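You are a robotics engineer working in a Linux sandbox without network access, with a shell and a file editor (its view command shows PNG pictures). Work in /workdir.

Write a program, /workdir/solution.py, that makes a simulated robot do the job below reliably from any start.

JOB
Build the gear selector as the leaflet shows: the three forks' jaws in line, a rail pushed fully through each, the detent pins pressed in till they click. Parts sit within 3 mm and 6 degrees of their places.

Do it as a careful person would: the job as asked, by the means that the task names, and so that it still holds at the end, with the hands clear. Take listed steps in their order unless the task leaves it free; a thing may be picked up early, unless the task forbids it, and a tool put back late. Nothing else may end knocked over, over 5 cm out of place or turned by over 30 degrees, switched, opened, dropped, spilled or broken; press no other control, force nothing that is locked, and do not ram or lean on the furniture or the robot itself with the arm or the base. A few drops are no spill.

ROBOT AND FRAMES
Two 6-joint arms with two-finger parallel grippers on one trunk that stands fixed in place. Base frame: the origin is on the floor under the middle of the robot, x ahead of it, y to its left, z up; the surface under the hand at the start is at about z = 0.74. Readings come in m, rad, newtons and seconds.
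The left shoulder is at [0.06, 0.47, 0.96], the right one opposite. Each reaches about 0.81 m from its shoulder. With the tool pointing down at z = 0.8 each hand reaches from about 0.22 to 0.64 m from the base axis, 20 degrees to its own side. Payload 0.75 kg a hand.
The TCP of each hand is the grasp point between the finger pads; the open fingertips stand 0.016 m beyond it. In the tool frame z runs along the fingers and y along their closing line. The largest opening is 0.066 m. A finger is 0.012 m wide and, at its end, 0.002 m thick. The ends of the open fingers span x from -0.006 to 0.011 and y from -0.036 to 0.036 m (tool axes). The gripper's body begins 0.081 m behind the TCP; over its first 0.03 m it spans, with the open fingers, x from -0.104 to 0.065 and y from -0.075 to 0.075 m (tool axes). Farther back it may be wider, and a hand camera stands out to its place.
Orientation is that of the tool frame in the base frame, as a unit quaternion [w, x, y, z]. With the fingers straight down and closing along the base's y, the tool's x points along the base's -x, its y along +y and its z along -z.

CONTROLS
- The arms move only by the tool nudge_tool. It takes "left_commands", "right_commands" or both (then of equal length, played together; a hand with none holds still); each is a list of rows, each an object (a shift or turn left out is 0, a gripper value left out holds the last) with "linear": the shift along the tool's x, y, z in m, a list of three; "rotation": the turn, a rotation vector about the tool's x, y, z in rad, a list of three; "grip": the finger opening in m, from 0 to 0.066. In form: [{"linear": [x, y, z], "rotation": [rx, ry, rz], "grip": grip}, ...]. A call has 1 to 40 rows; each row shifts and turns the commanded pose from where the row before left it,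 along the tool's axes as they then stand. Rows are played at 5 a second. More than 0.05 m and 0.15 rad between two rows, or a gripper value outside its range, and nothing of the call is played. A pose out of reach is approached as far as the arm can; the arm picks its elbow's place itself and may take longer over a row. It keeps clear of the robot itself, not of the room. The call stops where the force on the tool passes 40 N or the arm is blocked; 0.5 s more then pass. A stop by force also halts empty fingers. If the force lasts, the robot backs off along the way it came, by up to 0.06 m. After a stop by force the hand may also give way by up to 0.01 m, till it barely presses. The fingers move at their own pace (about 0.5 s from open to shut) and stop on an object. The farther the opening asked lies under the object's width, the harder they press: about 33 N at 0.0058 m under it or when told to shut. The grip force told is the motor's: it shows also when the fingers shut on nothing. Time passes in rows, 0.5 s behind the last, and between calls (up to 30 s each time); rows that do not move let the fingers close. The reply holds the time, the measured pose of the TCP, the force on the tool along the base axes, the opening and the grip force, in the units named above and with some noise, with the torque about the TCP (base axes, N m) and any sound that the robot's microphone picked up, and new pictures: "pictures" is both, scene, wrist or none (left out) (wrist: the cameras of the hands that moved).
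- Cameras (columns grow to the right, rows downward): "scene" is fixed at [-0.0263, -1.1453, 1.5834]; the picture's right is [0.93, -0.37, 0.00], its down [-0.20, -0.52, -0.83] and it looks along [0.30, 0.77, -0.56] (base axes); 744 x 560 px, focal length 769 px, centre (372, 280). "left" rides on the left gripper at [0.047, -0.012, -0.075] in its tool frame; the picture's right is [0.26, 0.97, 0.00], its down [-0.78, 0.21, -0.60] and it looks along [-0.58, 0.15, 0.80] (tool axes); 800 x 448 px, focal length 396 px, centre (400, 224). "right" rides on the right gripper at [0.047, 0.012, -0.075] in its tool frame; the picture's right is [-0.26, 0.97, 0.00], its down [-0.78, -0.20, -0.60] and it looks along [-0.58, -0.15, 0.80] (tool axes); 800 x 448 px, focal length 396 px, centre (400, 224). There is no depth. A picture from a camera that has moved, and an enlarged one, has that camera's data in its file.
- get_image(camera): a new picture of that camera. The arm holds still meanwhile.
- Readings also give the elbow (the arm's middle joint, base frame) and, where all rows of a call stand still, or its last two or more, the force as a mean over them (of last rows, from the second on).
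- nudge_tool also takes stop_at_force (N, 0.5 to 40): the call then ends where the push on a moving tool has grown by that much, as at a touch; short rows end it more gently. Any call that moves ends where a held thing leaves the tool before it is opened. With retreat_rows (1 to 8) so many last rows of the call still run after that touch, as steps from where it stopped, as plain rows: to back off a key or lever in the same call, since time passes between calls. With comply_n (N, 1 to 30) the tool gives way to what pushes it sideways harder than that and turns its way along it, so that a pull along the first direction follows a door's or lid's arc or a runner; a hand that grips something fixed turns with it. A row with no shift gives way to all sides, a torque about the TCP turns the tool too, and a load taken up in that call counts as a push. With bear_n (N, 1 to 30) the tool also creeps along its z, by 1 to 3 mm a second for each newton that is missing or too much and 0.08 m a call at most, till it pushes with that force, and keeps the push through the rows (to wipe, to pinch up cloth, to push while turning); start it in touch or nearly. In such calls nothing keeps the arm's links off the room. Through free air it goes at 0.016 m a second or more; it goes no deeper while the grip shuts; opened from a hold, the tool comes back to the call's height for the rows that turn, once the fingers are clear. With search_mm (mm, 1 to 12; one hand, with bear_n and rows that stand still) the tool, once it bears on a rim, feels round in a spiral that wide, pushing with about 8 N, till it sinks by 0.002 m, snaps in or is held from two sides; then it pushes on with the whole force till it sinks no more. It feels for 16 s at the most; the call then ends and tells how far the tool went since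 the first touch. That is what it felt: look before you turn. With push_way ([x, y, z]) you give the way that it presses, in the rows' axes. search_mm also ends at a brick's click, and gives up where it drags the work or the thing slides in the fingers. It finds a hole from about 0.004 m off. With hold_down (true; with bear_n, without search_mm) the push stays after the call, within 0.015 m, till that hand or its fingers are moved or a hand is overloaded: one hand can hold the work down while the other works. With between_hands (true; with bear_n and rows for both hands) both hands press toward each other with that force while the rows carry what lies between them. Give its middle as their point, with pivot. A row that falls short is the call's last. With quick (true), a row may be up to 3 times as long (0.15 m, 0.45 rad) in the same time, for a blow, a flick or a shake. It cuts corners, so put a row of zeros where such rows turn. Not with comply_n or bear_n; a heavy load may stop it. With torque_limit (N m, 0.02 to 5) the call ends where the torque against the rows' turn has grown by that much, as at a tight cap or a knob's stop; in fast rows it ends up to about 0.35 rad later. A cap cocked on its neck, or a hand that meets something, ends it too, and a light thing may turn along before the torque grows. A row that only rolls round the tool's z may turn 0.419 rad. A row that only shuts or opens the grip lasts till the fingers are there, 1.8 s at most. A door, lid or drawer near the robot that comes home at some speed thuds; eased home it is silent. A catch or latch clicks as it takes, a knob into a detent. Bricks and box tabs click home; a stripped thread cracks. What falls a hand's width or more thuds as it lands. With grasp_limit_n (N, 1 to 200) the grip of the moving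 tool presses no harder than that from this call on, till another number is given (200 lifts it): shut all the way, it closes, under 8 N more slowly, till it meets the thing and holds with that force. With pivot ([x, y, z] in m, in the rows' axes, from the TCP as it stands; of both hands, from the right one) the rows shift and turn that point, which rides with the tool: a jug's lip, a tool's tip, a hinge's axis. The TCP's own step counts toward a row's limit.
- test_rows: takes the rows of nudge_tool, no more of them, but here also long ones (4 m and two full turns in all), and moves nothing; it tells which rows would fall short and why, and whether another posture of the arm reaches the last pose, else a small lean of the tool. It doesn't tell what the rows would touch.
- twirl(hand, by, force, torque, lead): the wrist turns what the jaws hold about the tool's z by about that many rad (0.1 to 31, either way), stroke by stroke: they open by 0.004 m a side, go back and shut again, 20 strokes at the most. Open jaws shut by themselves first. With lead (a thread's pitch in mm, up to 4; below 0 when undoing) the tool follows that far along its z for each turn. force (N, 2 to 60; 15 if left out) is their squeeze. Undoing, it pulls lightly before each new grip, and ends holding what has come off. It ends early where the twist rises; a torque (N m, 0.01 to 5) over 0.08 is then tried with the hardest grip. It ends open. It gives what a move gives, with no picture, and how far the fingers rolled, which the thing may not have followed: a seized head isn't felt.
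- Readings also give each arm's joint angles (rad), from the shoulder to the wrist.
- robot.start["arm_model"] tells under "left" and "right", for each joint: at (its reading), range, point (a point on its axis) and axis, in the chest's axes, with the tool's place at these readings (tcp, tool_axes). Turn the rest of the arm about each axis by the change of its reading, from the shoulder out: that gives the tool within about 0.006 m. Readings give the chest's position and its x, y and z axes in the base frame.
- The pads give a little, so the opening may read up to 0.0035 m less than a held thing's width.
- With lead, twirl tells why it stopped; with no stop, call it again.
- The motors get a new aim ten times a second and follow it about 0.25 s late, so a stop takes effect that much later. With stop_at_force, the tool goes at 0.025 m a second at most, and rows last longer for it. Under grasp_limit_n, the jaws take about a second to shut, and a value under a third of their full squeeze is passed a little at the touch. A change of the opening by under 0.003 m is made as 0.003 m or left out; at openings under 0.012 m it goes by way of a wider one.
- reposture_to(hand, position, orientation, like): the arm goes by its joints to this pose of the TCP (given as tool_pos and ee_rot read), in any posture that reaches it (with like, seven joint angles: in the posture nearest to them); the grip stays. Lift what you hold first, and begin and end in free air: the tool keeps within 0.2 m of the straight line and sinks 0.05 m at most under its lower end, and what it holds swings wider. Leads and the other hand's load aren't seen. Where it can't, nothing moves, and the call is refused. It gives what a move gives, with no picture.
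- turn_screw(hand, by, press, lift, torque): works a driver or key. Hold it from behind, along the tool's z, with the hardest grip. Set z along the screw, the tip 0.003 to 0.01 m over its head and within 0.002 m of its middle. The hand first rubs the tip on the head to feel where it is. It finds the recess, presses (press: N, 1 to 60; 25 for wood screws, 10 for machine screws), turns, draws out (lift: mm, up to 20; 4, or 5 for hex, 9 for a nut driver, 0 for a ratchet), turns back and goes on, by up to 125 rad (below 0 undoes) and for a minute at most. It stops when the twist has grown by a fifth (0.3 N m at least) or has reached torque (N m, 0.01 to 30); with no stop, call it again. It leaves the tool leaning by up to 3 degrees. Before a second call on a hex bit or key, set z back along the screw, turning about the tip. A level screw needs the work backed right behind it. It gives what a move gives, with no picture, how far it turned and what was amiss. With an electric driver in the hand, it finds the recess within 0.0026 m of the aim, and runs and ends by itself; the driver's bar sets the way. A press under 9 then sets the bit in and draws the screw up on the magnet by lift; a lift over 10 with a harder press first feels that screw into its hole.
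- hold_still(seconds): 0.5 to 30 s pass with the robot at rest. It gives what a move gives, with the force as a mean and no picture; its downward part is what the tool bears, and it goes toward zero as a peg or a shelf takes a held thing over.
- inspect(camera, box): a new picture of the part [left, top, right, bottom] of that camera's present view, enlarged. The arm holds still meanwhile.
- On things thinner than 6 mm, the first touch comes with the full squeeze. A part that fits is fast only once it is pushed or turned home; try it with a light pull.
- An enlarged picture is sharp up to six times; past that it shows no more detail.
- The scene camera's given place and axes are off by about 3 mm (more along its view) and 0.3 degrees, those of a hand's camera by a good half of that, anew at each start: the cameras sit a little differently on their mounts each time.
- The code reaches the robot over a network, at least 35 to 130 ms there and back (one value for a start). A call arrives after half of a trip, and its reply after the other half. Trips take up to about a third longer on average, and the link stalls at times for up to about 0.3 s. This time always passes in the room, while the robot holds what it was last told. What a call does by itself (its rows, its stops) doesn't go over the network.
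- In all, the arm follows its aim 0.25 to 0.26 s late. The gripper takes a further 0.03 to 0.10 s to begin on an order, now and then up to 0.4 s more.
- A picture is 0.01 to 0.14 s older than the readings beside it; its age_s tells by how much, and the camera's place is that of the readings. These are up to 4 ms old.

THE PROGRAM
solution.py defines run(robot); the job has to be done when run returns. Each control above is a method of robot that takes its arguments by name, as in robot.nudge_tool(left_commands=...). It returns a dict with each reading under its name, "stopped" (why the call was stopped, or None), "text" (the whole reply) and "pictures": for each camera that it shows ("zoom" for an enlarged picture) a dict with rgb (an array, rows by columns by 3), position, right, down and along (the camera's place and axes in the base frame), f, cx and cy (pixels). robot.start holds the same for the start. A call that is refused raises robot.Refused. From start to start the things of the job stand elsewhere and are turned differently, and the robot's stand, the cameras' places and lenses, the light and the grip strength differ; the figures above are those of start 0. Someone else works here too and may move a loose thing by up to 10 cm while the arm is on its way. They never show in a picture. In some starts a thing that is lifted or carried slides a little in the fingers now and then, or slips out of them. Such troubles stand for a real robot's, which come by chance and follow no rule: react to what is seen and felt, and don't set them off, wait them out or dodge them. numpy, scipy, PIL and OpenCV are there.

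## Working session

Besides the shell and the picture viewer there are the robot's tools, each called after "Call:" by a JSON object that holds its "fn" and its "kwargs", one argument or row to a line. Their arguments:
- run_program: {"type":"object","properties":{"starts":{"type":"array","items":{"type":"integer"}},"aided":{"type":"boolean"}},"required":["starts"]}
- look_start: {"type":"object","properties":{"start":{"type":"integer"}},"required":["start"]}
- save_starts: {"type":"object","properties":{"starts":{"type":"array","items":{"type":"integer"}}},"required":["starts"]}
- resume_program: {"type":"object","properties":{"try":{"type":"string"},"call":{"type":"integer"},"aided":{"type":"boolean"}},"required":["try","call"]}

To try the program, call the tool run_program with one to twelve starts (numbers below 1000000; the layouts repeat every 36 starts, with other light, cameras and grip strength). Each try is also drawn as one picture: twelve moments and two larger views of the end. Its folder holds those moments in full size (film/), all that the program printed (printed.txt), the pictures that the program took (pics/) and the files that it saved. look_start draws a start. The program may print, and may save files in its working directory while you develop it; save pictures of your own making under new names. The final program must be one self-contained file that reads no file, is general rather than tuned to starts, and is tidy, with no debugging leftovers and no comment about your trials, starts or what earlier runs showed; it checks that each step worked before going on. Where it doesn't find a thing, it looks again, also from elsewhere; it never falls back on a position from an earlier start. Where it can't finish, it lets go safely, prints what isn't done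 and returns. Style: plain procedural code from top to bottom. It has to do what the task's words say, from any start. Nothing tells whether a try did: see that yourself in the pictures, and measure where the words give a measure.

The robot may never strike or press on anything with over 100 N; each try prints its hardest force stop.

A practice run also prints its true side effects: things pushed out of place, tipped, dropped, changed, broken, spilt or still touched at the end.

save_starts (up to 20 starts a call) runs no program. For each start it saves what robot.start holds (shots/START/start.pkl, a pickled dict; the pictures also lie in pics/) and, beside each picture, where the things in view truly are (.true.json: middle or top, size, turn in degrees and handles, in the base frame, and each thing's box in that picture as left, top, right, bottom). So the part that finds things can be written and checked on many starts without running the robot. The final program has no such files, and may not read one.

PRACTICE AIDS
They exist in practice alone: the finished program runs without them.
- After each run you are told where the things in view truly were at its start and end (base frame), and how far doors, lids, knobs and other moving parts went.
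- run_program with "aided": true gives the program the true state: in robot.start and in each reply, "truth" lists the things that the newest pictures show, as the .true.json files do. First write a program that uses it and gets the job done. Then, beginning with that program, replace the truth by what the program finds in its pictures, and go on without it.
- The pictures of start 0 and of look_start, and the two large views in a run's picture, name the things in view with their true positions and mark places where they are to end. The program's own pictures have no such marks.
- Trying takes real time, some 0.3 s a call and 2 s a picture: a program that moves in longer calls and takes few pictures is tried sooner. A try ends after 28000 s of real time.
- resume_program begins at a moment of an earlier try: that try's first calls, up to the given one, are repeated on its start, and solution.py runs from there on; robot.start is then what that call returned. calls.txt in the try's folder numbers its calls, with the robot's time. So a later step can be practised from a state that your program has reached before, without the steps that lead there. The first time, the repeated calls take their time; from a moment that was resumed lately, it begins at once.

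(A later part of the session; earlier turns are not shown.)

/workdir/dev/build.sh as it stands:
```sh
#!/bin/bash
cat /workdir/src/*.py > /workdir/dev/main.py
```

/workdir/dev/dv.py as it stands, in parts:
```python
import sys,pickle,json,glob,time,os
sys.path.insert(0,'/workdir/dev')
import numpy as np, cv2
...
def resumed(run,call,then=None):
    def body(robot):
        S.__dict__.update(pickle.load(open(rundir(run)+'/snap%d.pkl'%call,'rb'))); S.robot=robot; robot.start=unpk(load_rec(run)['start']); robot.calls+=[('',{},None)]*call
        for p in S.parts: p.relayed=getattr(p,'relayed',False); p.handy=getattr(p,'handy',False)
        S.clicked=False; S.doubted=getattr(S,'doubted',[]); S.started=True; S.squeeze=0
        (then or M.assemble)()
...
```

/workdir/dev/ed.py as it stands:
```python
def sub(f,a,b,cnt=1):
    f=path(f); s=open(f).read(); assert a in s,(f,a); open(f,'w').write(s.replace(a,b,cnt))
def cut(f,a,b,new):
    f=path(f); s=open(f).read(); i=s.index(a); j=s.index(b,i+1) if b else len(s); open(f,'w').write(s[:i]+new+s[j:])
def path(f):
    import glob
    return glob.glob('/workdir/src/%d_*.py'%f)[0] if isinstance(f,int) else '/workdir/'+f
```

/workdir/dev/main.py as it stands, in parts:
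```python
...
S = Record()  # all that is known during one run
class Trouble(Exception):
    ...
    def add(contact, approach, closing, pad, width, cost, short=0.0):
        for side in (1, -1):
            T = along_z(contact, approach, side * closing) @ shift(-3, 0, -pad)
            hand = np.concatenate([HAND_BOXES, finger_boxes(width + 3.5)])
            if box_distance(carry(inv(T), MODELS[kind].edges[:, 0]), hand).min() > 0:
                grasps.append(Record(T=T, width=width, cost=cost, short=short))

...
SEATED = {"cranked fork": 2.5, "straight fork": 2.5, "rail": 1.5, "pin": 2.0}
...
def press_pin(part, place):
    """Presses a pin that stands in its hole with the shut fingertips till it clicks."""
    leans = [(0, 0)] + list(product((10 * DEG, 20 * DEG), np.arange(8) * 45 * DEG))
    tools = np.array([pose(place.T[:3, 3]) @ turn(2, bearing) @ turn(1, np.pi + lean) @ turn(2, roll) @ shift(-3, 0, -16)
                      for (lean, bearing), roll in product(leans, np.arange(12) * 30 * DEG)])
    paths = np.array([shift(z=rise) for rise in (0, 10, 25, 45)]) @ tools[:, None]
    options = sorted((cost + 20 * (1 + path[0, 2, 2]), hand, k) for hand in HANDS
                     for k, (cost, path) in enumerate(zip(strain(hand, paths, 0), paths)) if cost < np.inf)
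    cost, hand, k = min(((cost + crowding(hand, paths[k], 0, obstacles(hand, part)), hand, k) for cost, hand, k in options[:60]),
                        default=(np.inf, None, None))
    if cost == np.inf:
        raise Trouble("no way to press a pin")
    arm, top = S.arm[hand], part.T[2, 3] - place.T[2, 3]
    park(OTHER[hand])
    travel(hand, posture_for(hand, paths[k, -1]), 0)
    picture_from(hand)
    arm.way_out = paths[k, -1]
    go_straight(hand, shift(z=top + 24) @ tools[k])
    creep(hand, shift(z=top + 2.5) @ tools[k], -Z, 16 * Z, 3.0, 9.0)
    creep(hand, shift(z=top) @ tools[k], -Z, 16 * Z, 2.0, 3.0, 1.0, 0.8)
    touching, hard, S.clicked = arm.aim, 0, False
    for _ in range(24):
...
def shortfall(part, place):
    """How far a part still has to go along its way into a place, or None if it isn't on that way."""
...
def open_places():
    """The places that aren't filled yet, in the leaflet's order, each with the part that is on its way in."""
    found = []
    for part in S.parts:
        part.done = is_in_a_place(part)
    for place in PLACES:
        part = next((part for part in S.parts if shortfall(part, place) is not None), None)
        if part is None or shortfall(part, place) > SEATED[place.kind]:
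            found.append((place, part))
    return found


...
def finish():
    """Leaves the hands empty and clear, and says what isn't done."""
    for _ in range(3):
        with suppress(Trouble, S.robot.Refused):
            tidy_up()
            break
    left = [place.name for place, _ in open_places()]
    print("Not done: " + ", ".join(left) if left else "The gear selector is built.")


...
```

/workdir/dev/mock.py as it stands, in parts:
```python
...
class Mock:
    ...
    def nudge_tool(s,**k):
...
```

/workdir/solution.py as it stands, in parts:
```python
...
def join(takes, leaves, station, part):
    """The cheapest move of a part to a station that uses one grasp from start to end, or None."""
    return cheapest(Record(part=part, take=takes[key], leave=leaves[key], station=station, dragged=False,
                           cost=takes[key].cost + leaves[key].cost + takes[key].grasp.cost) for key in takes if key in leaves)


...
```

View /workdir/runs/043_start504/film.png

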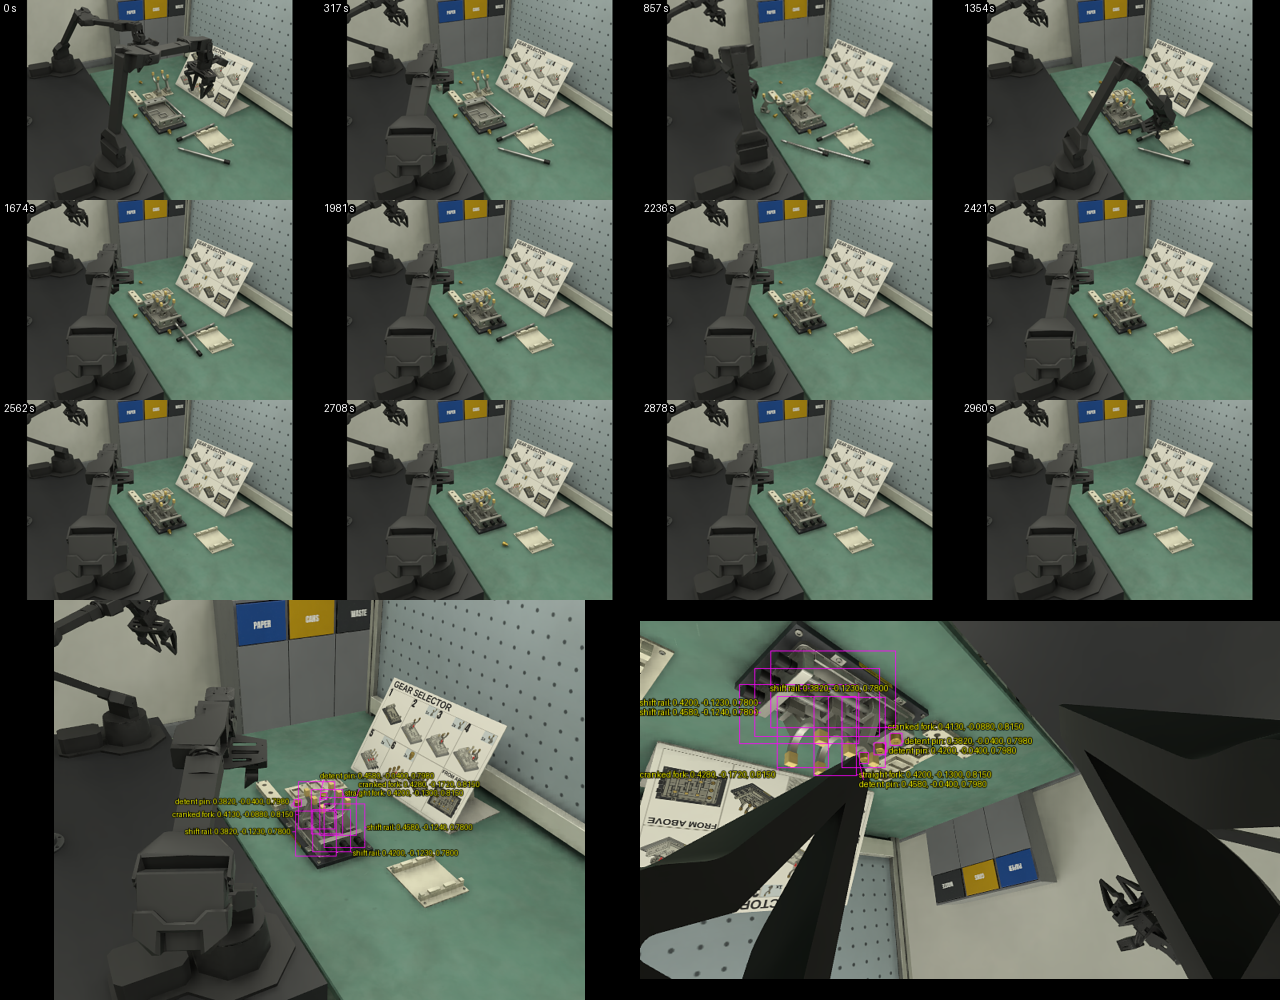

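Call:
{"fn": "run_program", "kwargs": {
  "starts": [505,506,507,508,509]
}}

```text
start 505: the program ran to its end; ended at 2290 s after 1431 calls; force stops 0; side effects: none; picture: runs/044_start505/film.png
truly, at the start (base frame, m): cranked fork middle [0.505, 0.325, 0.799], turned 0.0 degrees; straight fork middle [0.558, 0.081, 0.795], turned -163.0 degrees; cranked fork middle [0.565, 0.325, 0.799], turned 0.0 degrees; shift rail middle [0.46, -0.239, 0.747], turned 115.0 degrees; shift rail middle [0.55, -0.181, 0.762], turned -90.0 degrees; shift rail middle [0.615, -0.241, 0.747], turned 88.0 degrees; detent pin middle [0.286, 0.214, 0.749], turned 96.0 degrees; detent pin middle [0.409, 0.301, 0.749], turned 78.0 degrees
truly, at the end (base frame, m): cranked fork middle [0.412, 0.112, 0.815], turned -90.0 degrees; straight fork middle [0.42, 0.07, 0.815], turned 90.0 degrees; cranked fork middle [0.427, 0.028, 0.815], turned 91.0 degrees; shift rail middle [0.458, 0.077, 0.78], turned -90.0 degrees; shift rail middle [0.42, 0.077, 0.78], turned -90.0 degrees; shift rail middle [0.382, 0.077, 0.78], turned -90.0 degrees; detent pin middle [0.42, 0.16, 0.798], turned 111.0 degrees; detent pin middle [0.458, 0.16, 0.799], turned 90.0 degrees; detent pin middle [0.382, 0.16, 0.799], turned 93.0 degrees
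The gear selector is built.

start 506: the program ran to its end; ended at 2397 s after 1452 calls; force stops 0; side effects: none; picture: runs/044_start506/film.png
truly, at the start (base frame, m): cranked fork middle [0.555, 0.176, 0.799], turned 0.0 degrees; straight fork middle [0.374, -0.104, 0.795], turned -35.0 degrees; cranked fork middle [0.615, 0.176, 0.799], turned 0.0 degrees; shift rail middle [0.558, -0.33, 0.762], turned -90.0 degrees; shift rail middle [0.554, -0.199, 0.747], turned -172.0 degrees; shift rail middle [0.642, -0.33, 0.762], turned -90.0 degrees; detent pin middle [0.34, 0.076, 0.749], turned 105.0 degrees; detent pin middle [0.317, 0.019, 0.749], turned 90.0 degrees; detent pin middle [0.413, 0.322, 0.749], turned -153.0 degrees
truly, at the end (base frame, m): cranked fork middle [0.462, -0.037, 0.815], turned -90.0 degrees; straight fork middle [0.47, -0.079, 0.815], turned -90.0 degrees; cranked fork middle [0.477, -0.121, 0.815], turned 90.0 degrees; shift rail middle [0.508, -0.073, 0.78], turned -90.0 degrees; shift rail middle [0.432, -0.073, 0.78], turned -90.0 degrees; shift rail middle [0.47, -0.073, 0.78], turned -90.0 degrees; detent pin middle [0.47, 0.01, 0.799], turned 120.0 degrees; detent pin middle [0.432, 0.01, 0.799], turned -171.0 degrees; detent pin middle [0.508, 0.01, 0.798], turned 84.0 degrees
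The gear selector is built.

start 507: the program ran to its end; ended at 2807 s after 1548 calls; force stops 0; side effects: none; picture: runs/044_start507/film.png
truly, at the start (base frame, m): cranked fork middle [0.555, 0.175, 0.799], turned 0.0 degrees; straight fork middle [0.579, -0.082, 0.795], turned 178.0 degrees; cranked fork middle [0.615, 0.175, 0.799], turned 0.0 degrees; shift rail middle [0.558, -0.331, 0.762], turned -90.0 degrees; shift rail middle [0.455, -0.294, 0.747], turned 52.0 degrees; shift rail middle [0.642, -0.332, 0.762], turned 89.0 degrees; detent pin middle [0.37, 0.017, 0.749], turned 107.0 degrees; detent pin middle [0.336, -0.038, 0.749], turned -87.0 degrees; detent pin middle [0.566, 0.275, 0.749], turned 73.0 degrees
truly, at the end (base frame, m): cranked fork middle [0.462, -0.038, 0.815], turned -90.0 degrees; straight fork middle [0.47, -0.08, 0.815], turned -90.0 degrees; cranked fork middle [0.477, -0.122, 0.815], turned 90.0 degrees; shift rail middle [0.47, -0.073, 0.78], turned -90.0 degrees; shift rail middle [0.508, -0.073, 0.78], turned -90.0 degrees; shift rail middle [0.432, -0.073, 0.78], turned -90.0 degrees; detent pin middle [0.432, 0.01, 0.799], turned -120.0 degrees; detent pin middle [0.47, 0.01, 0.799], turned 156.0 degrees; detent pin middle [0.508, 0.01, 0.798], turned 104.0 degrees
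Trouble: the right arm was stopped: stopped in row 6 (right hand): the held thing left the tool; the commanded pose is now the measured one
Trouble: the rail has slipped out of the fingers
Trouble: the right arm was stopped: stopped in row 8 (right hand): the held thing left the tool; the commanded pose is now the measured one
Trouble: the rail has slipped out of the fingers
Trouble: the pin isn't where it was
The gear selector is built.

start 508: the program ran to its end; ended at 2544 s after 1549 calls; force stops 0; side effects: none; picture: runs/044_start508/film.png
truly, at the start (base frame, m): cranked fork middle [0.505, 0.176, 0.799], turned 0.0 degrees; straight fork middle [0.422, 0.275, 0.795], turned -45.0 degrees; cranked fork middle [0.565, 0.176, 0.799], turned 0.0 degrees; shift rail middle [0.538, -0.146, 0.749], turned -95.0 degrees; shift rail middle [0.404, -0.327, 0.747], turned -113.0 degrees; shift rail middle [0.604, -0.049, 0.747], turned -82.0 degrees; detent pin middle [0.305, 0.135, 0.749], turned 137.0 degrees; detent pin middle [0.652, 0.19, 0.749], turned -91.0 degrees; detent pin middle [0.277, 0.236, 0.749], turned -44.0 degrees
truly, at the end (base frame, m): cranked fork middle [0.412, -0.037, 0.815], turned -90.0 degrees; straight fork middle [0.42, -0.079, 0.815], turned 90.0 degrees; cranked fork middle [0.428, -0.121, 0.815], turned 90.0 degrees; shift rail middle [0.42, -0.073, 0.78], turned -90.0 degrees; shift rail middle [0.458, -0.073, 0.78], turned -90.0 degrees; shift rail middle [0.382, -0.073, 0.78], turned -90.0 degrees; detent pin middle [0.458, 0.01, 0.8], turned 92.0 degrees; detent pin middle [0.382, 0.01, 0.798], turned -163.0 degrees; detent pin middle [0.42, 0.01, 0.799], turned 102.0 degrees
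Trouble: the rail isn't where it was
The gear selector is built.

start 509: the program ran to its end; ended at 2473 s after 1430 calls; force stops 0; side effects: none; picture: runs/044_start509/film.png
truly, at the start (base frame, m): cranked fork middle [0.505, 0.175, 0.799], turned 0.0 degrees; straight fork middle [0.413, 0.235, 0.795], turned 73.0 degrees; cranked fork middle [0.565, 0.175, 0.799], turned 0.0 degrees; shift rail middle [0.447, -0.426, 0.748], turned 80.0 degrees; shift rail middle [0.445, -0.232, 0.747], turned 1.0 degrees; shift rail middle [0.609, -0.113, 0.747], turned 86.0 degrees; detent pin middle [0.254, 0.273, 0.749], turned 118.0 degrees; detent pin middle [0.326, -0.056, 0.749], turned 43.0 degrees; detent pin middle [0.314, 0.206, 0.749], turned -28.0 degrees; leaflet middle [0.75, -0.128, 0.873], turned -90.0 degrees
truly, at the end (base frame, m): cranked fork middle [0.412, -0.038, 0.815], turned -90.0 degrees; straight fork middle [0.42, -0.08, 0.815], turned 90.0 degrees; cranked fork middle [0.428, -0.122, 0.815], turned 90.0 degrees; shift rail middle [0.458, -0.073, 0.78], turned -90.0 degrees; shift rail middle [0.42, -0.073, 0.78], turned -90.0 degrees; shift rail middle [0.382, -0.073, 0.78], turned -90.0 degrees; detent pin middle [0.458, 0.01, 0.799], turned 90.0 degrees; detent pin middle [0.382, 0.01, 0.799], turned -167.0 degrees; detent pin middle [0.42, 0.01, 0.799], turned 172.0 degrees
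The gear selector is built.
```

```bash
cd /workdir; cmp solution.py dev/final_candidate_1.py && echo same; python3 - <<'E'
from itertools import groupby
L=[l.split() for l in open('/workdir/runs/044_start508/calls.txt')]
print(L[0],L[1])
out=[]
for k,g in groupby(L[950:],key=lambda r:r[3]):
    g=list(g); out.append('%s:%s x%d'%(g[0][0],k[:7],len(g)))
print(' | '.join(out))
E
```

```text
same
['1', '2.3', 's', 'reposture_to'] ['2', '4.9', 's', 'reposture_to']
951:nudge_t x43 | 994:hold_st x1 | 995:get_ima x1 | 996:inspect x2 | 998:nudge_t x1 | 999:hold_st x1 | 1000:get_ima x1 | 1001:inspect x2 | 1003:nudge_t x1 | 1004:hold_st x1 | 1005:get_ima x1 | 1006:inspect x4 | 1010:nudge_t x1 | 1011:hold_st x1 | 1012:get_ima x1 | 1013:inspect x1 | 1014:nudge_t x11 | 1025:hold_st x1 | 1026:get_ima x1 | 1027:inspect x1 | 1028:hold_st x1 | 1029:get_ima x1 | 1030:inspect x2 | 1032:nudge_t x1 | 1033:hold_st x1 | 1034:get_ima x1 | 1035:inspect x2 | 1037:nudge_t x1 | 1038:hold_st x1 | 1039:get_ima x1 | 1040:inspect x1 | 1041:nudge_t x1 | 1042:hold_st x1 | 1043:get_ima x1 | 1044:inspect x1 | 1045:nudge_t x22 | 1067:hold_st x1 | 1068:get_ima x1 | 1069:inspect x2 | 1071:nudge_t x1 | 1072:hold_st x1 | 1073:get_ima x1 | 1074:inspect x1 | 1075:nudge_t x1 | 1076:hold_st x1 | 1077:get_ima x1 | 1078:inspect x1 | 1079:nudge_t x1 | 1080:hold_st x1 | 1081:get_ima x1 | 1082:inspect x1 | 1083:nudge_t x1 | 1084:hold_st x1 | 1085:get_ima x1 | 1086:inspect x4 | 1090:nudge_t x1 | 1091:hold_st x1 | 1092:get_ima x1 | 1093:inspect x1 | 1094:nudge_t x14 | 1108:hold_st x1 | 1109:get_ima x1 | 1110:inspect x1 | 1111:hold_st x1 | 1112:get_ima x1 | 1113:inspect x1 | 1114:nudge_t x1 | 1115:hold_st x1 | 1116:get_ima x1 | 1117:inspect x1 | 1118:nudge_t x1 | 1119:hold_st x1 | 1120:get_ima x1 | 1121:inspect x1 | 1122:nudge_t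 x14 | 1136:hold_st x1 | 1137:get_ima x1 | 1138:inspect x1 | 1139:hold_st x1 | 1140:get_ima x1 | 1141:inspect x1 | 1142:nudge_t x1 | 1143:hold_st x1 | 1144:get_ima x1 | 1145:inspect x1 | 1146:nudge_t x1 | 1147:hold_st x1 | 1148:get_ima x1 | 1149:inspect x1 | 1150:nudge_t x1 | 1151:hold_st x1 | 1152:get_ima x1 | 1153:inspect x1 | 1154:repostu x1 | 1155:nudge_t x5 | 1160:hold_st x1 | 1161:get_ima x1 | 1162:inspect x1 | 1163:nudge_t x1 | 1164:hold_st x1 | 1165:get_ima x1 | 1166:inspect x1 | 1167:nudge_t x1 | 1168:hold_st x1 | 1169:get_ima x1 | 1170:inspect x1 | 1171:nudge_t x1 | 1172:hold_st x1 | 1173:get_ima x1 | 1174:inspect x4 | 1178:nudge_t x1 | 1179:hold_st x1 | 1180:get_ima x1 | 1181:inspect x1 | 1182:nudge_t x31 | 1213:hold_st x1 | 1214:get_ima x1 | 1215:inspect x1 | 1216:nudge_t x1 | 1217:hold_st x1 | 1218:get_ima x1 | 1219:inspect x1 | 1220:nudge_t x2 | 1222:hold_st x1 | 1223:get_ima x1 | 1224:inspect x1 | 1225:nudge_t x1 | 1226:hold_st x1 | 1227:get_ima x1 | 1228:inspect x4 | 1232:nudge_t x1 | 1233:hold_st x1 | 1234:get_ima x1 | 1235:inspect x1 | 1236:nudge_t x14 | 1250:hold_st x1 | 1251:get_ima x1 | 1252:inspect x1 | 1253:hold_st x1 | 1254:get_ima x1 | 1255:nudge_t x1 | 1256:hold_st x1 | 1257:get_ima x1 | 1258:inspect x1 | 1259:nudge_t x1 | 1260:hold_st x1 | 1261:get_ima x1 | 1262:inspect x1 | 1263:nudge_t x1 | 1264:hold_st x1 | 1265:get_ima x1 | 1266:inspect x1 | 1267:nudge_t x13 | 1280:hold_st x1 | 1281:get_ima x1 | 1282:inspect x1 | 1283:hold_st x1 | 1284:get_ima x1 | 1285:nudge_t x1 | 1286:hold_st x1 | 1287:get_ima x1 | 1288:inspect x1 | 1289:nudge_t x1 | 1290:hold_st x1 | 1291:get_ima x1 | 1292:inspect x1 | 1293:nudge_t x1 | 1294:hold_st x1 | 1295:get_ima x1 | 1296:inspect x1 | 1297:repostu x1 | 1298:nudge_t x5 | 1303:repostu x1 | 1304:hold_st x1 | 1305:get_ima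 x1 | 1306:inspect x1 | 1307:nudge_t x1 | 1308:hold_st x1 | 1309:get_ima x1 | 1310:inspect x1 | 1311:nudge_t x1 | 1312:hold_st x1 | 1313:get_ima x1 | 1314:inspect x1 | 1315:nudge_t x1 | 1316:hold_st x1 | 1317:get_ima x1 | 1318:inspect x4 | 1322:nudge_t x1 | 1323:hold_st x1 | 1324:get_ima x1 | 1325:nudge_t x22 | 1347:hold_st x1 | 1348:get_ima x1 | 1349:inspect x1 | 1350:nudge_t x1 | 1351:hold_st x1 | 1352:get_ima x1 | 1353:inspect x1 | 1354:nudge_t x1 | 1355:hold_st x1 | 1356:get_ima x1 | 1357:inspect x1 | 1358:nudge_t x1 | 1359:hold_st x1 | 1360:get_ima x1 | 1361:inspect x4 | 1365:nudge_t x1 | 1366:hold_st x1 | 1367:get_ima x1 | 1368:inspect x1 | 1369:nudge_t x33 | 1402:hold_st x1 | 1403:get_ima x1 | 1404:inspect x1 | 1405:nudge_t x1 | 1406:hold_st x1 | 1407:get_ima x1 | 1408:inspect x1 | 1409:nudge_t x1 | 1410:hold_st x1 | 1411:get_ima x1 | 1412:inspect x1 | 1413:nudge_t x1 | 1414:hold_st x1 | 1415:get_ima x1 | 1416:inspect x4 | 1420:nudge_t x1 | 1421:hold_st x1 | 1422:get_ima x1 | 1423:inspect x1 | 1424:nudge_t x14 | 1438:hold_st x1 | 1439:get_ima x1 | 1440:inspect x1 | 1441:hold_st x1 | 1442:get_ima x1 | 1443:inspect x1 | 1444:nudge_t x1 | 1445:hold_st x1 | 1446:get_ima x1 | 1447:inspect x1 | 1448:nudge_t x14 | 1462:hold_st x1 | 1463:get_ima x1 | 1464:inspect x1 | 1465:hold_st x1 | 1466:get_ima x1 | 1467:inspect x1 | 1468:nudge_t x1 | 1469:hold_st x1 | 1470:get_ima x1 | 1471:inspect x1 | 1472:nudge_t x1 | 1473:hold_st x1 | 1474:get_ima x1 | 1475:inspect x1 | 1476:nudge_t x1 | 1477:hold_st x1 | 1478:get_ima x1 | 1479:inspect x1 | 1480:repostu x1 | 1481:nudge_t x6 | 1487:hold_st x1 | 1488:get_ima x1 | 1489:inspect x1 | 1490:nudge_t x1 | 1491:hold_st x1 | 1492:get_ima x1 | 1493:inspect x1 | 1494:nudge_t x1 | 1495:hold_st x1 | 1496:get_ima x1 | 1497:inspect x1 | 1498:nudge_t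 x1 | 1499:hold_st x1 | 1500:get_ima x1 | 1501:inspect x4 | 1505:nudge_t x2 | 1507:hold_st x1 | 1508:get_ima x1 | 1509:nudge_t x23 | 1532:hold_st x1 | 1533:get_ima x1 | 1534:inspect x1 | 1535:nudge_t x1 | 1536:hold_st x1 | 1537:get_ima x1 | 1538:inspect x1 | 1539:nudge_t x1 | 1540:hold_st x1 | 1541:get_ima x1 | 1542:inspect x1 | 1543:nudge_t x1 | 1544:hold_st x1 | 1545:get_ima x1 | 1546:inspect x4
```

View /workdir/runs/044_start508/film.png

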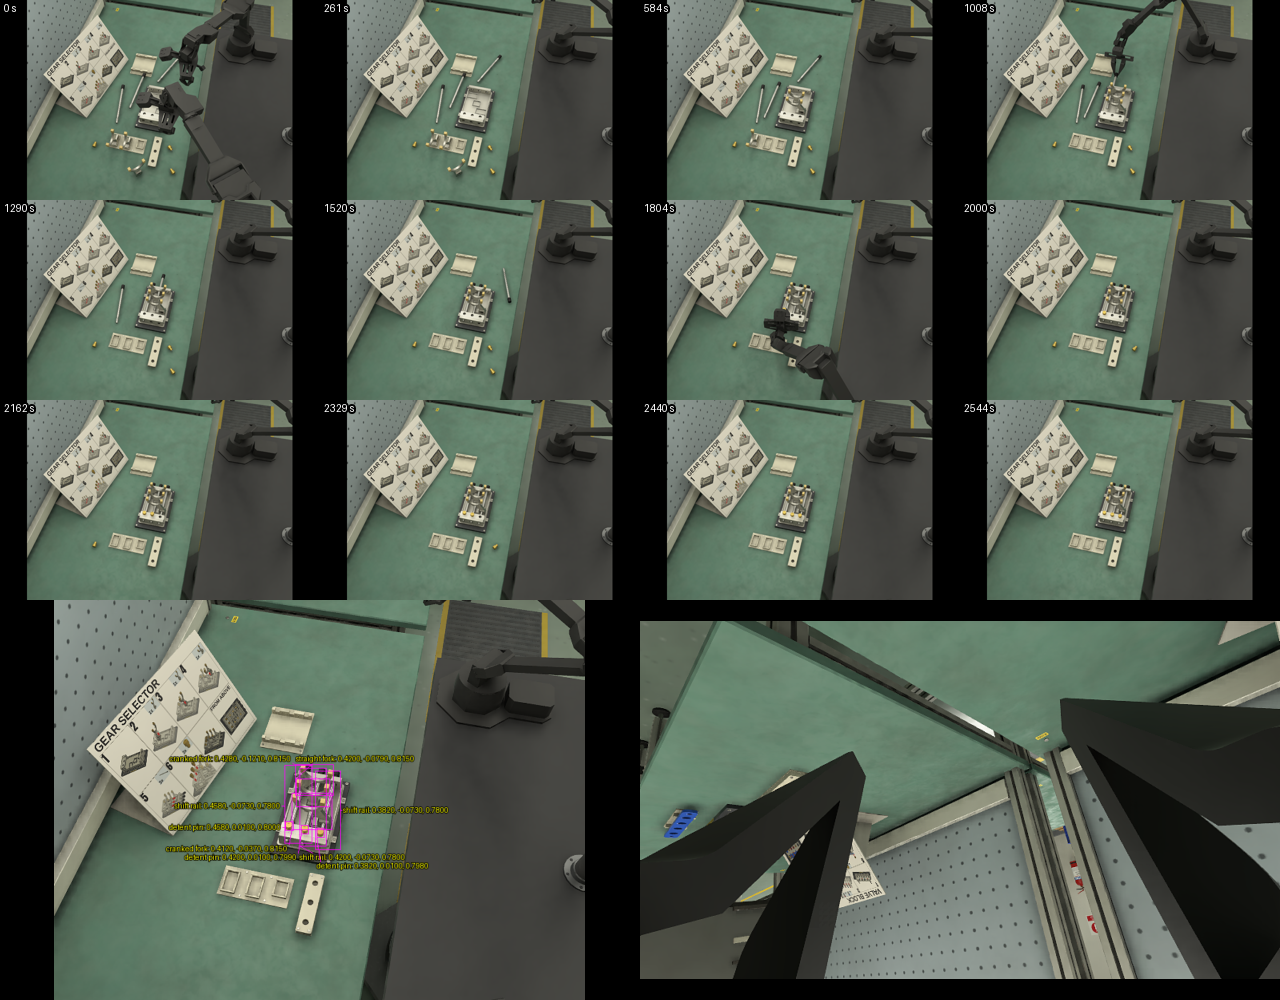

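```bash
cd /workdir; sed -n 1203,1213p runs/044_start508/calls.txt; printf 'def run(robot):\n    print([l for l in robot.start["text"].split("\\n") if "heard" in l or l.startswith("t:") or "force" in l])\n' > solution.py
```

```text
1203 1953.0 s nudge_tool
1204 1954.0 s nudge_tool
1205 1955.0 s nudge_tool
1206 1956.0 s nudge_tool
1207 1957.0 s nudge_tool
1208 1958.0 s nudge_tool
1209 1959.0 s nudge_tool
1210 1960.2 s nudge_tool
1211 1963.4 s nudge_tool
1212 1969.6 s nudge_tool
1213 1970.7 s hold_still
```

Call:
{"fn": "resume_program", "kwargs": {
  "try": "044_start508",
  "call": 1209
}}

```text
start 508: the program ran to its end; ended at 1959 s after 0 calls; force stops 0; side effects: sl detent2 is still touched; picture: runs/045_start508/film.png
truly, at the start (base frame, m): cranked fork middle [0.505, 0.176, 0.799], turned 0.0 degrees; straight fork middle [0.422, 0.275, 0.795], turned -45.0 degrees; cranked fork middle [0.565, 0.176, 0.799], turned 0.0 degrees; shift rail middle [0.538, -0.146, 0.749], turned -95.0 degrees; shift rail middle [0.404, -0.327, 0.747], turned -113.0 degrees; shift rail middle [0.604, -0.049, 0.747], turned -82.0 degrees; detent pin middle [0.305, 0.135, 0.749], turned 137.0 degrees; detent pin middle [0.652, 0.19, 0.749], turned -91.0 degrees; detent pin middle [0.277, 0.236, 0.749], turned -44.0 degrees
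truly, at the end (base frame, m): cranked fork middle [0.412, -0.037, 0.815], turned -90.0 degrees; straight fork middle [0.42, -0.079, 0.815], turned 90.0 degrees; cranked fork middle [0.428, -0.121, 0.815], turned 90.0 degrees; shift rail middle [0.42, -0.073, 0.78], turned -90.0 degrees; shift rail middle [0.458, -0.073, 0.78], turned -90.0 degrees; shift rail middle [0.382, -0.073, 0.78], turned -90.0 degrees; detent pin middle [0.458, 0.01, 0.8], turned 92.0 degrees; detent pin middle [0.652, 0.19, 0.749], turned -91.0 degrees; detent pin middle [0.282, 0.129, 0.749], turned 46.0 degrees
['t: 1959.0', 'left_ft_force: [0.3, -2.9, 0.3]', 'left_gripper_force: 33.0', 'right_ft_force: [0.8, -0.3, 0.4]', 'right_gripper_force: 0.1']
```

```bash
cd /workdir; cp dev/final_candidate_1.py solution.py; cmp solution.py runs/044_start508/solution.py && cmp solution.py runs/043_start500/solution.py && echo restored
```

```text
restored
```

```bash
cd /workdir; sed -n 1121,1137p runs/044_start508/calls.txt; printf 'def run(robot):\n    print(robot.start["text"])\n' > solution.py
```

```text
1121 1816.5 s inspect
1122 1817.8 s nudge_tool
1123 1819.0 s nudge_tool
1124 1820.0 s nudge_tool
1125 1821.0 s nudge_tool
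1126 1822.0 s nudge_tool
1127 1823.0 s nudge_tool
1128 1824.0 s nudge_tool
1129 1824.9 s nudge_tool
1130 1825.9 s nudge_tool
1131 1826.9 s nudge_tool
1132 1827.9 s nudge_tool
1133 1828.9 s nudge_tool
1134 1829.9 s nudge_tool
1135 1836.5 s nudge_tool
1136 1837.6 s hold_still
1137 1837.7 s get_image
```

Call:
{"fn": "resume_program", "kwargs": {
  "try": "044_start508",
  "call": 1135
}}

```text
start 508: the program ran to its end; ended at 1837 s after 0 calls; force stops 0; side effects: sl detent0 is still touched; picture: runs/046_start508/film.png
truly, at the start (base frame, m): cranked fork middle [0.505, 0.176, 0.799], turned 0.0 degrees; straight fork middle [0.422, 0.275, 0.795], turned -45.0 degrees; cranked fork middle [0.565, 0.176, 0.799], turned 0.0 degrees; shift rail middle [0.538, -0.146, 0.749], turned -95.0 degrees; shift rail middle [0.404, -0.327, 0.747], turned -113.0 degrees; shift rail middle [0.604, -0.049, 0.747], turned -82.0 degrees; detent pin middle [0.305, 0.135, 0.749], turned 137.0 degrees; detent pin middle [0.652, 0.19, 0.749], turned -91.0 degrees; detent pin middle [0.277, 0.236, 0.749], turned -44.0 degrees
truly, at the end (base frame, m): cranked fork middle [0.412, -0.037, 0.815], turned -90.0 degrees; straight fork middle [0.42, -0.079, 0.815], turned 90.0 degrees; cranked fork middle [0.428, -0.121, 0.815], turned 90.0 degrees; shift rail middle [0.42, -0.073, 0.78], turned -90.0 degrees; shift rail middle [0.458, -0.073, 0.78], turned -90.0 degrees; shift rail middle [0.382, -0.073, 0.78], turned -90.0 degrees; detent pin middle [0.458, 0.01, 0.8], turned 92.0 degrees; detent pin middle [0.652, 0.19, 0.749], turned -91.0 degrees; leaflet middle [0.786, -0.16, 0.873], turned -103.0 degrees
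t: 1836.5
left_tool_pos: [0.4651, 0.022, 0.8156]
left_ee_rot: [0.466, 0.499, 0.603, -0.412]
left_ft_force: [-1.8, 0.0, 0.2]
left_mean force: [-5.69, 4.91, 9.8]
left_torque: [0.12, 0.03, 0.11]
left_opening: 0.0165
left_gripper_force: 33.5
left_joint angles: [0.599, 0.902, 0.0, 1.588, 2.073, 0.948, -2.532]
left_elbow: [0.2848, 0.3171, 1.0992]
right_tool_pos: [0.4606, -0.0337, 0.9107]
right_ee_rot: [-0.215, 0.638, 0.715, 0.19]
right_ft_force: [2.7, 2.1, 1.5]
right_mean force: [-1.77, -1.42, 0.83]
right_torque: [-0.13, 0.1, 0.1]
right_opening: 0.0661
right_gripper_force: 0.2
right_joint angles: [0.67, 0.693, 0.0, 1.133, 0.567, 1.061, 1.908]
right_elbow: [0.2459, -0.3229, 1.1529]
left joints allow a turn about the tool's z of: [0.524, -5.585]
the left tool went since the first touch: [0.0002, -0.0002, -0.0053]
chest position: [0.0, -0.0001, 0.96]
chest axes: [[1.0, 0.0, 0.0], [0.0, 1.0, 0.0], [0.0, 0.0, 1.0]]
stopped in row 3 (left hand): it sank and bears again, or is held from two sides; the commanded pose is now the measured one
```

```bash
cd /workdir; cp dev/final_candidate_1.py solution.py; cmp solution.py runs/044_start508/solution.py && echo restored; python3 - <<'E'
import glob
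from itertools import groupby
# a press = a hand picture with no enlargement, right after a travel, followed by a long series of moves
for r in sorted(glob.glob('/workdir/runs/04[34]_*')):
    L=[l.split() for l in open(r+'/calls.txt')]
    G=[(k,[x[0] for x in g]) for k,g in groupby(L,key=lambda x:x[3])]
    print(r[-12:],[(G[i+1][1][0],len(G[i+1][1])) for i in range(200,len(G)-1) if G[i][0]=='get_image' and G[i+1][0]=='nudge_tool' and len(G[i+1][1])>=12])
E
```

```text
restored
043_start500 [('351', 15), ('1150', 20), ('1352', 19), ('1540', 18)]
043_start501 [('1335', 27), ('1480', 22), ('1615', 22)]
043_start502 [('1083', 24), ('1219', 20), ('1409', 20)]
043_start503 [('1137', 22), ('1268', 29), ('1458', 31)]
043_start504 [('539', 15), ('1446', 23), ('1577', 20), ('1761', 23)]
044_start505 [('1036', 23), ('1211', 24), ('1392', 22)]
044_start506 [('1147', 23), ('1283', 23), ('1412', 22)]
044_start507 [('1208', 19), ('1340', 24), ('1505', 26)]
044_start508 [('1325', 22), ('1509', 23)]
044_start509 [('1146', 20), ('1274', 17), ('1392', 21)]
```

```bash
cd /workdir; cat > solution.py <<'E'
import numpy as np
from scipy.spatial.transform import Rotation
def run(robot):
    r=robot.start
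    for n in (14,20,26):
        R=Rotation.from_quat(np.roll(r["left_ee_rot"],-1)).as_matrix()
        r=robot.nudge_tool(left_commands=[{}]*12,bear_n=n,push_way=list(R.T@[0,0,-1.0]))
        print(n,r["left_tool_pos"],r.get("left_mean force"),[l for l in r["text"].split("\n") if "heard" in l],r["stopped"])
E
```

```text
(no output)
```

Call:
{"fn": "resume_program", "kwargs": {
  "try": "044_start508",
  "call": 1135
}}

```text
start 508: the program ran to its end; ended at 1843 s after 3 calls; force stops 2, the hardest at 40 N; side effects: sl detent0 is still touched; picture: runs/047_start508/film.png
truly, at the start (base frame, m): cranked fork middle [0.505, 0.176, 0.799], turned 0.0 degrees; straight fork middle [0.422, 0.275, 0.795], turned -45.0 degrees; cranked fork middle [0.565, 0.176, 0.799], turned 0.0 degrees; shift rail middle [0.538, -0.146, 0.749], turned -95.0 degrees; shift rail middle [0.404, -0.327, 0.747], turned -113.0 degrees; shift rail middle [0.604, -0.049, 0.747], turned -82.0 degrees; detent pin middle [0.305, 0.135, 0.749], turned 137.0 degrees; detent pin middle [0.652, 0.19, 0.749], turned -91.0 degrees; detent pin middle [0.277, 0.236, 0.749], turned -44.0 degrees
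truly, at the end (base frame, m): cranked fork middle [0.412, -0.037, 0.815], turned -90.0 degrees; straight fork middle [0.42, -0.079, 0.815], turned 90.0 degrees; cranked fork middle [0.428, -0.121, 0.815], turned 90.0 degrees; shift rail middle [0.42, -0.073, 0.78], turned -90.0 degrees; shift rail middle [0.458, -0.073, 0.78], turned -90.0 degrees; shift rail middle [0.382, -0.073, 0.78], turned -90.0 degrees; detent pin middle [0.458, 0.01, 0.8], turned 92.0 degrees; detent pin middle [0.652, 0.19, 0.749], turned -91.0 degrees; leaflet middle [0.786, -0.16, 0.873], turned -103.0 degrees
14 [0.4658, 0.0215, 0.8148] [-14.97, 17.43, 14.59] [] None
20 [0.4657, 0.0214, 0.8149] [-19.14, 22.94, 18.78] [] stopped in row 5 (left hand): the force on the tool passed its limit at 40 N (the readings are from after the stop); the commanded pose is now the measured one
26 [0.4659, 0.0211, 0.8146] [-10.69, 12.41, 9.6] [] stopped in row 5 (left hand): the force on the tool passed its limit at 40 N (the readings are from after the stop); the commanded pose is now the measured one
```

```bash
cd /workdir; cp dev/final_candidate_1.py solution.py; echo restored; grep -n -E '^(BRIDGE_TOP|PIN_LENGTH|HEAD_LENGTH|.*BRIDGE_TOP *[,=])' src/20_models.py; grep -n 'clicked\|S\.started' src/*.py; echo; for r in runs/03[348]_* runs/042_*; do grep -E 'felt|SOUND|PRESS_PIN|examined.*pin.*short [0-9-]' $r/log.txt | awk -v r=$(basename $r) '/examined/{for(i=1;i<=NF;i++) if($i=="short") printf "%.1f ", $(i+1)} /PRESS/{printf "P "} /SOUND/{printf "S "} /felt/{printf "f "} END{print r}'; done
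```

```text
restored
65:FLOOR, BORE_HEIGHT, BRIDGE_TOP, POCKET_TOP, RACK_HEIGHT = 20.0, 40.0, 60.0, 28.0, 21.5
src/40_motion.py:34:    S.clicked = S.clicked or "snap" in heard or "click" in heard
src/60_find.py:210:    for tip_heights in ((6, RACK_HEIGHT), (32, 42, 56, 72, 90))[:1 + S.started]:
src/80_steps.py:330:    touching, hard, S.clicked = arm.aim, 0, False
src/80_steps.py:334:        if S.clicked or hard == 4:
src/90_run.py:7:    S.clicked, S.started, S.squeeze = False, False, 0.0
src/90_run.py:176:    fewest, rounds, S.started = len(PLACES), 0, True

f 6.1 P S 0.5 f 6.7 P S 0.5 f 6.8 P S 0.9 033_start122
f 6.5 P S 0.8 f 6.5 P S 0.9 f 6.5 P S 0.9 033_start132
6.7 P S 1.1 f 5.1 P S 1.0 f 4.8 P S 0.9 033_start133
f 5.9 P S 0.8 6.7 P S 0.5 033_start134
f 5.4 P S 0.8 f 6.3 P S 0.9 f 5.8 P S 1.0 033_start135
f 6.4 P S 0.9 f 6.8 P S 0.8 f 6.0 P S 0.8 033_start136
f 6.0 P S 0.8 f 5.2 P S 0.6 f 5.5 P S 0.7 033_start140
f 4.9 P S 1.0 f 6.8 P S 1.5 f 6.8 P S 1.0 033_start141
f 2.8 P S 0.8 f 5.9 P S 0.9 f 7.4 P S 0.9 033_start142
S f 7.1 P S 0.8 f 7.2 P S 1.0 f 4.5 P S 0.9 033_start143
f 6.5 P S 0.9 6.6 P S 0.9 f 6.2 P S 0.9 034_start144
f 6.2 P S 0.7 6.1 P S 0.7 f 6.5 P S 0.6 034_start145
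f 6.5 P S 0.8 f 7.1 P S 0.7 f 6.4 P S 0.8 034_start146
f 6.3 P S 0.8 f 6.3 P S 1.0 f 5.6 P S 1.0 034_start147
f 4.3 P S 0.8 f 4.7 P S 0.6 f 5.4 P S 0.6 034_start148
f 6.3 P S 0.8 f 6.6 P S 0.8 6.9 P S 1.0 034_start159
f 6.7 P S 0.4 f 2.7 P S 0.5 f 6.1 P S 0.8 034_start163
S f 6.3 P S 1.0 f 4.9 P S 0.7 6.0 P S 1.3 034_start167
f 6.9 P S 1.1 f 7.3 P S 0.9 f 5.4 P S 0.9 034_start170
f 5.6 P S 0.7 f 6.5 P S 1.1 f 7.4 P S 1.0 034_start173
f 5.8 P S 0.8 f 5.9 P S 0.8 f 6.4 P S 0.8 034_start179
f 7.0 P S 1.4 f 6.5 P S 0.8 f 6.5 P S 1.1 038_start149
038_start150
f 5.7 P S 1.0 f 6.3 P S 1.0 038_start151
f 5.8 P S 1.0 6.3 P S 0.9 f 7.3 P S 0.9 038_start152
f 5.4 P S 0.8 f 6.5 P S 0.8 f 3.0 P S 1.9 038_start157
f 5.8 P S 0.5 f 5.6 P S 0.7 f 6.5 P S 0.8 038_start158
f 6.7 P S 1.0 f 6.4 P S 0.9 f 6.5 P S 1.0 038_start160
f 6.3 P S 1.0 f 5.8 P S 0.9 7.1 P S 1.3 038_start165
f 5.5 P S 1.1 f 5.4 P S 0.9 f 6.3 P S 0.9 038_start166
f 6.4 P S 0.9 f 5.9 P S 0.9 f 6.0 P S 1.0 038_start174
f 6.5 P S 0.9 f 6.0 P S 0.8 f 5.5 P S 1.0 038_start175
6.7 P S 1.6 f 5.6 P S 0.5 f 2.5 P S 1.2 042_start186
f 6.1 P S 0.9 f 6.7 P S 0.5 f 6.8 P S 0.6 042_start187
f 7.4 P 6.6 P P S 1.2 f 6.9 P S 1.1 f 6.9 P S 0.6 042_start191
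f 5.6 P S 0.6 f 5.9 P S 0.6 f 5.5 P S 1.0 042_start194
f 5.2 P S 0.8 6.2 P S 0.8 6.7 P S 1.0 042_start195
f 6.4 P S 1.1 6.7 P S 0.9 6.6 P S 1.0 042_start198
f 6.4 P S 0.8 f 6.4 P S 0.8 f 6.8 P S 0.9 042_start199
f 6.2 P S 0.7 f 5.5 P S 0.5 6.3 P S 0.8 042_start203
f 6.8 P S 1.0 f 6.7 P 4.9 P S 0.9 f 7.4 P S 1.1 042_start205
f 6.0 P S 1.9 f 5.9 P S 0.9 f 6.4 P S 1.0 042_start206
6.0 P S 1.9 7.1 P S 0.9 f 5.9 P S 1.0 042_start215
```

```bash
cd /workdir; python3 - <<'E'
import sys; sys.path.insert(0,'/workdir/dev')
from ed import *
sub(40,'''    S.clicked = S.clicked or "snap" in heard or "click" in heard''','''    S.clicks += "snap" in heard or "click" in heard''')
sub(80,'''with the shut fingertips till it clicks."""''','''with the shut fingertips till it has clicked and sits firmly."""''')
sub(80,'''    arm, top = S.arm[hand], part.T[2, 3] - place.T[2, 3]
''','''    arm, top, clicks = S.arm[hand], part.T[2, 3] - place.T[2, 3], S.clicks
''')
sub(80,'''    touching, hard, S.clicked = arm.aim, 0, False
''','''    touching, hard, part.exact = arm.aim, 0, False
    S.pressed.add(place.name)
''')
sub(80,'''        if S.clicked or hard == 4:''','''        if hard == 4 or (S.clicks > clicks and arm.force[2] > 20):''')
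sub(90,'''    S.clicked, S.started, S.squeeze = False, False, 0.0''','''    S.clicks, S.pressed, S.started, S.squeeze = 0, set(), False, 0.0''')
sub(90,'''    """The places that aren't filled yet, in the leaflet's order, each with the part that is on its way in."""''',
'''    """The places that aren't filled yet, in the leaflet's order, each with the part that is on its way in.
    A pin counts only once it has been pressed, however deep it looks.
    """''')
sub(90,'''        if part is None or shortfall(part, place) > SEATED[place.kind]:''','''        if part is None or shortfall(part, place) > SEATED[place.kind] or (place.kind == "pin" and place.name not in S.pressed):''')
sub(90,'''else "The gear selector is built.")''','''else f"The gear selector is built; clicks heard from the three pins: {S.clicks}.")''')
E
bash dev/build.sh; diff dev/final_candidate_1.py dev/main.py; sed -i "s/S.clicked=False; S.doubted/S.clicks=getattr(S,'clicks',0); S.pressed=getattr(S,'pressed',set()); S.doubted/" dev/dv.py; sed -n '/^def press_pin/,/^# ---/p' dev/main.py; grep -n -B3 -A22 'def detect_parts' src/60_find.py
```

```text
674c674
<     S.clicked = S.clicked or "snap" in heard or "click" in heard
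---
>     S.clicks += "snap" in heard or "click" in heard
2025c2025
<     """Presses a pin that stands in its hole with the shut fingertips till it clicks."""
---
>     """Presses a pin that stands in its hole with the shut fingertips till it has clicked and sits firmly."""
2036c2036
<     arm, top = S.arm[hand], part.T[2, 3] - place.T[2, 3]
---
>     arm, top, clicks = S.arm[hand], part.T[2, 3] - place.T[2, 3], S.clicks
2044c2044,2045
<     touching, hard, S.clicked = arm.aim, 0, False
---
>     touching, hard, part.exact = arm.aim, 0, False
>     S.pressed.add(place.name)
2048c2049
<         if S.clicked or hard == 4:
---
>         if hard == 4 or (S.clicks > clicks and arm.force[2] > 20):
2061c2062
<     S.clicked, S.started, S.squeeze = False, False, 0.0
---
>     S.clicks, S.pressed, S.started, S.squeeze = 0, set(), False, 0.0
2180c2181,2183
<     """The places that aren't filled yet, in the leaflet's order, each with the part that is on its way in."""
---
>     """The places that aren't filled yet, in the leaflet's order, each with the part that is on its way in.
>     A pin counts only once it has been pressed, however deep it looks.
>     """
2186c2189
<         if part is None or shortfall(part, place) > SEATED[place.kind]:
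---
>         if part is None or shortfall(part, place) > SEATED[place.kind] or (place.kind == "pin" and place.name not in S.pressed):
2255c2258
<     print("Not done: " + ", ".join(left) if left else "The gear selector is built.")
---
>     print("Not done: " + ", ".join(left) if left else f"The gear selector is built; clicks heard from the three pins: {S.clicks}.")
def press_pin(part, place):
    """Presses a pin that stands in its hole with the shut fingertips till it has clicked and sits firmly."""
    leans = [(0, 0)] + list(product((10 * DEG, 20 * DEG), np.arange(8) * 45 * DEG))
    tools = np.array([pose(place.T[:3, 3]) @ turn(2, bearing) @ turn(1, np.pi + lean) @ turn(2, roll) @ shift(-3, 0, -16)
                      for (lean, bearing), roll in product(leans, np.arange(12) * 30 * DEG)])
    paths = np.array([shift(z=rise) for rise in (0, 10, 25, 45)]) @ tools[:, None]
    options = sorted((cost + 20 * (1 + path[0, 2, 2]), hand, k) for hand in HANDS
                     for k, (cost, path) in enumerate(zip(strain(hand, paths, 0), paths)) if cost < np.inf)
    cost, hand, k = min(((cost + crowding(hand, paths[k], 0, obstacles(hand, part)), hand, k) for cost, hand, k in options[:60]),
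                        default=(np.inf, None, None))
    if cost == np.inf:
        raise Trouble("no way to press a pin")
    arm, top, clicks = S.arm[hand], part.T[2, 3] - place.T[2, 3], S.clicks
    park(OTHER[hand])
    travel(hand, posture_for(hand, paths[k, -1]), 0)
    picture_from(hand)
    arm.way_out = paths[k, -1]
    go_straight(hand, shift(z=top + 24) @ tools[k])
    creep(hand, shift(z=top + 2.5) @ tools[k], -Z, 16 * Z, 3.0, 9.0)
    creep(hand, shift(z=top) @ tools[k], -Z, 16 * Z, 2.0, 3.0, 1.0, 0.8)
    touching, hard, part.exact = arm.aim, 0, False
    S.pressed.add(place.name)
    for _ in range(24):
        lean_on(hand, 16 * Z, 36)
        hard += arm.force[2] > 33
        if hard == 4 or (S.clicks > clicks and arm.force[2] > 20):
            break
    play(hand, rows_to(hand, (arm.aim + touching) / 2) + rows_to(hand, touching) + [{}])
    withdraw(hand)
    examine(part)


# --------------------------------------------------------------------------------------------------- job
188-    return sum(WANTED[kind] - sum(part.kind == kind for part in S.parts) for kind in kinds or WANTED)
189-
190-
191:def detect_parts(views):
192-    """Adds the parts that the views show and that aren't known yet. Gives the patches that may be those still missing."""
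193-    def unexplained(spot):
194-        return all(box_distance(spot, carry_boxes(part.T, MODELS[part.kind].boxes)) > 4 for part in S.parts)
195-
196-    def take(candidates):
197-        for part, spot in sorted((c for c in candidates if c[0] is not None), key=lambda c: -c[0].quality):
198-            middle = middle_of(part)
199-            if part.quality > GOOD_FIT and missing(part.kind) and on_bench(middle) and unexplained(spot) and unexplained(middle):
200-                S.parts.append(part)
201-
202-    yellow, black = [], []
203-    if missing("cranked fork", "straight fork", "pin"):
204-        yellow = [spot for spot in find_spots(views, "yellow", 16) if unexplained(spot)][:16]
205-        if missing("cranked fork", "straight fork"):
206-            take([(best_guess(guesses_for_forks(a, b), (a + b) / 2, views), a) for k, a in enumerate(yellow)
207-                  for b in yellow[:k] if abs(norm(a - b) - 67) < 6])
208-        if missing("pin"):
209-            take([(best_guess(guesses_for_pin(spot), spot, views), spot) for spot in yellow if unexplained(spot) and spot[2] < 80])
210-    for tip_heights in ((6, RACK_HEIGHT), (32, 42, 56, 72, 90))[:1 + S.started]:
211-        if missing("rail"):
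212-            black = [spot for spot in find_spots(views, "black", 21) if unexplained(spot) and spot[2] < 80][:10]
213-            take([(best_guess(guesses_for_rail(spot, tip_heights), spot, views), spot) for spot in black])
```

```bash
cd /workdir; cp dev/main.py solution.py; cp solution.py dev/final_candidate_2.py; python3 -c "import ast;ast.parse(open('solution.py').read());import solution;print('ok',[p.name for p in solution.PLACES][6:])"; rm -rf __pycache__
```

```text
ok ["the far lane's pin", "the middle lane's pin", "the near lane's pin"]
```

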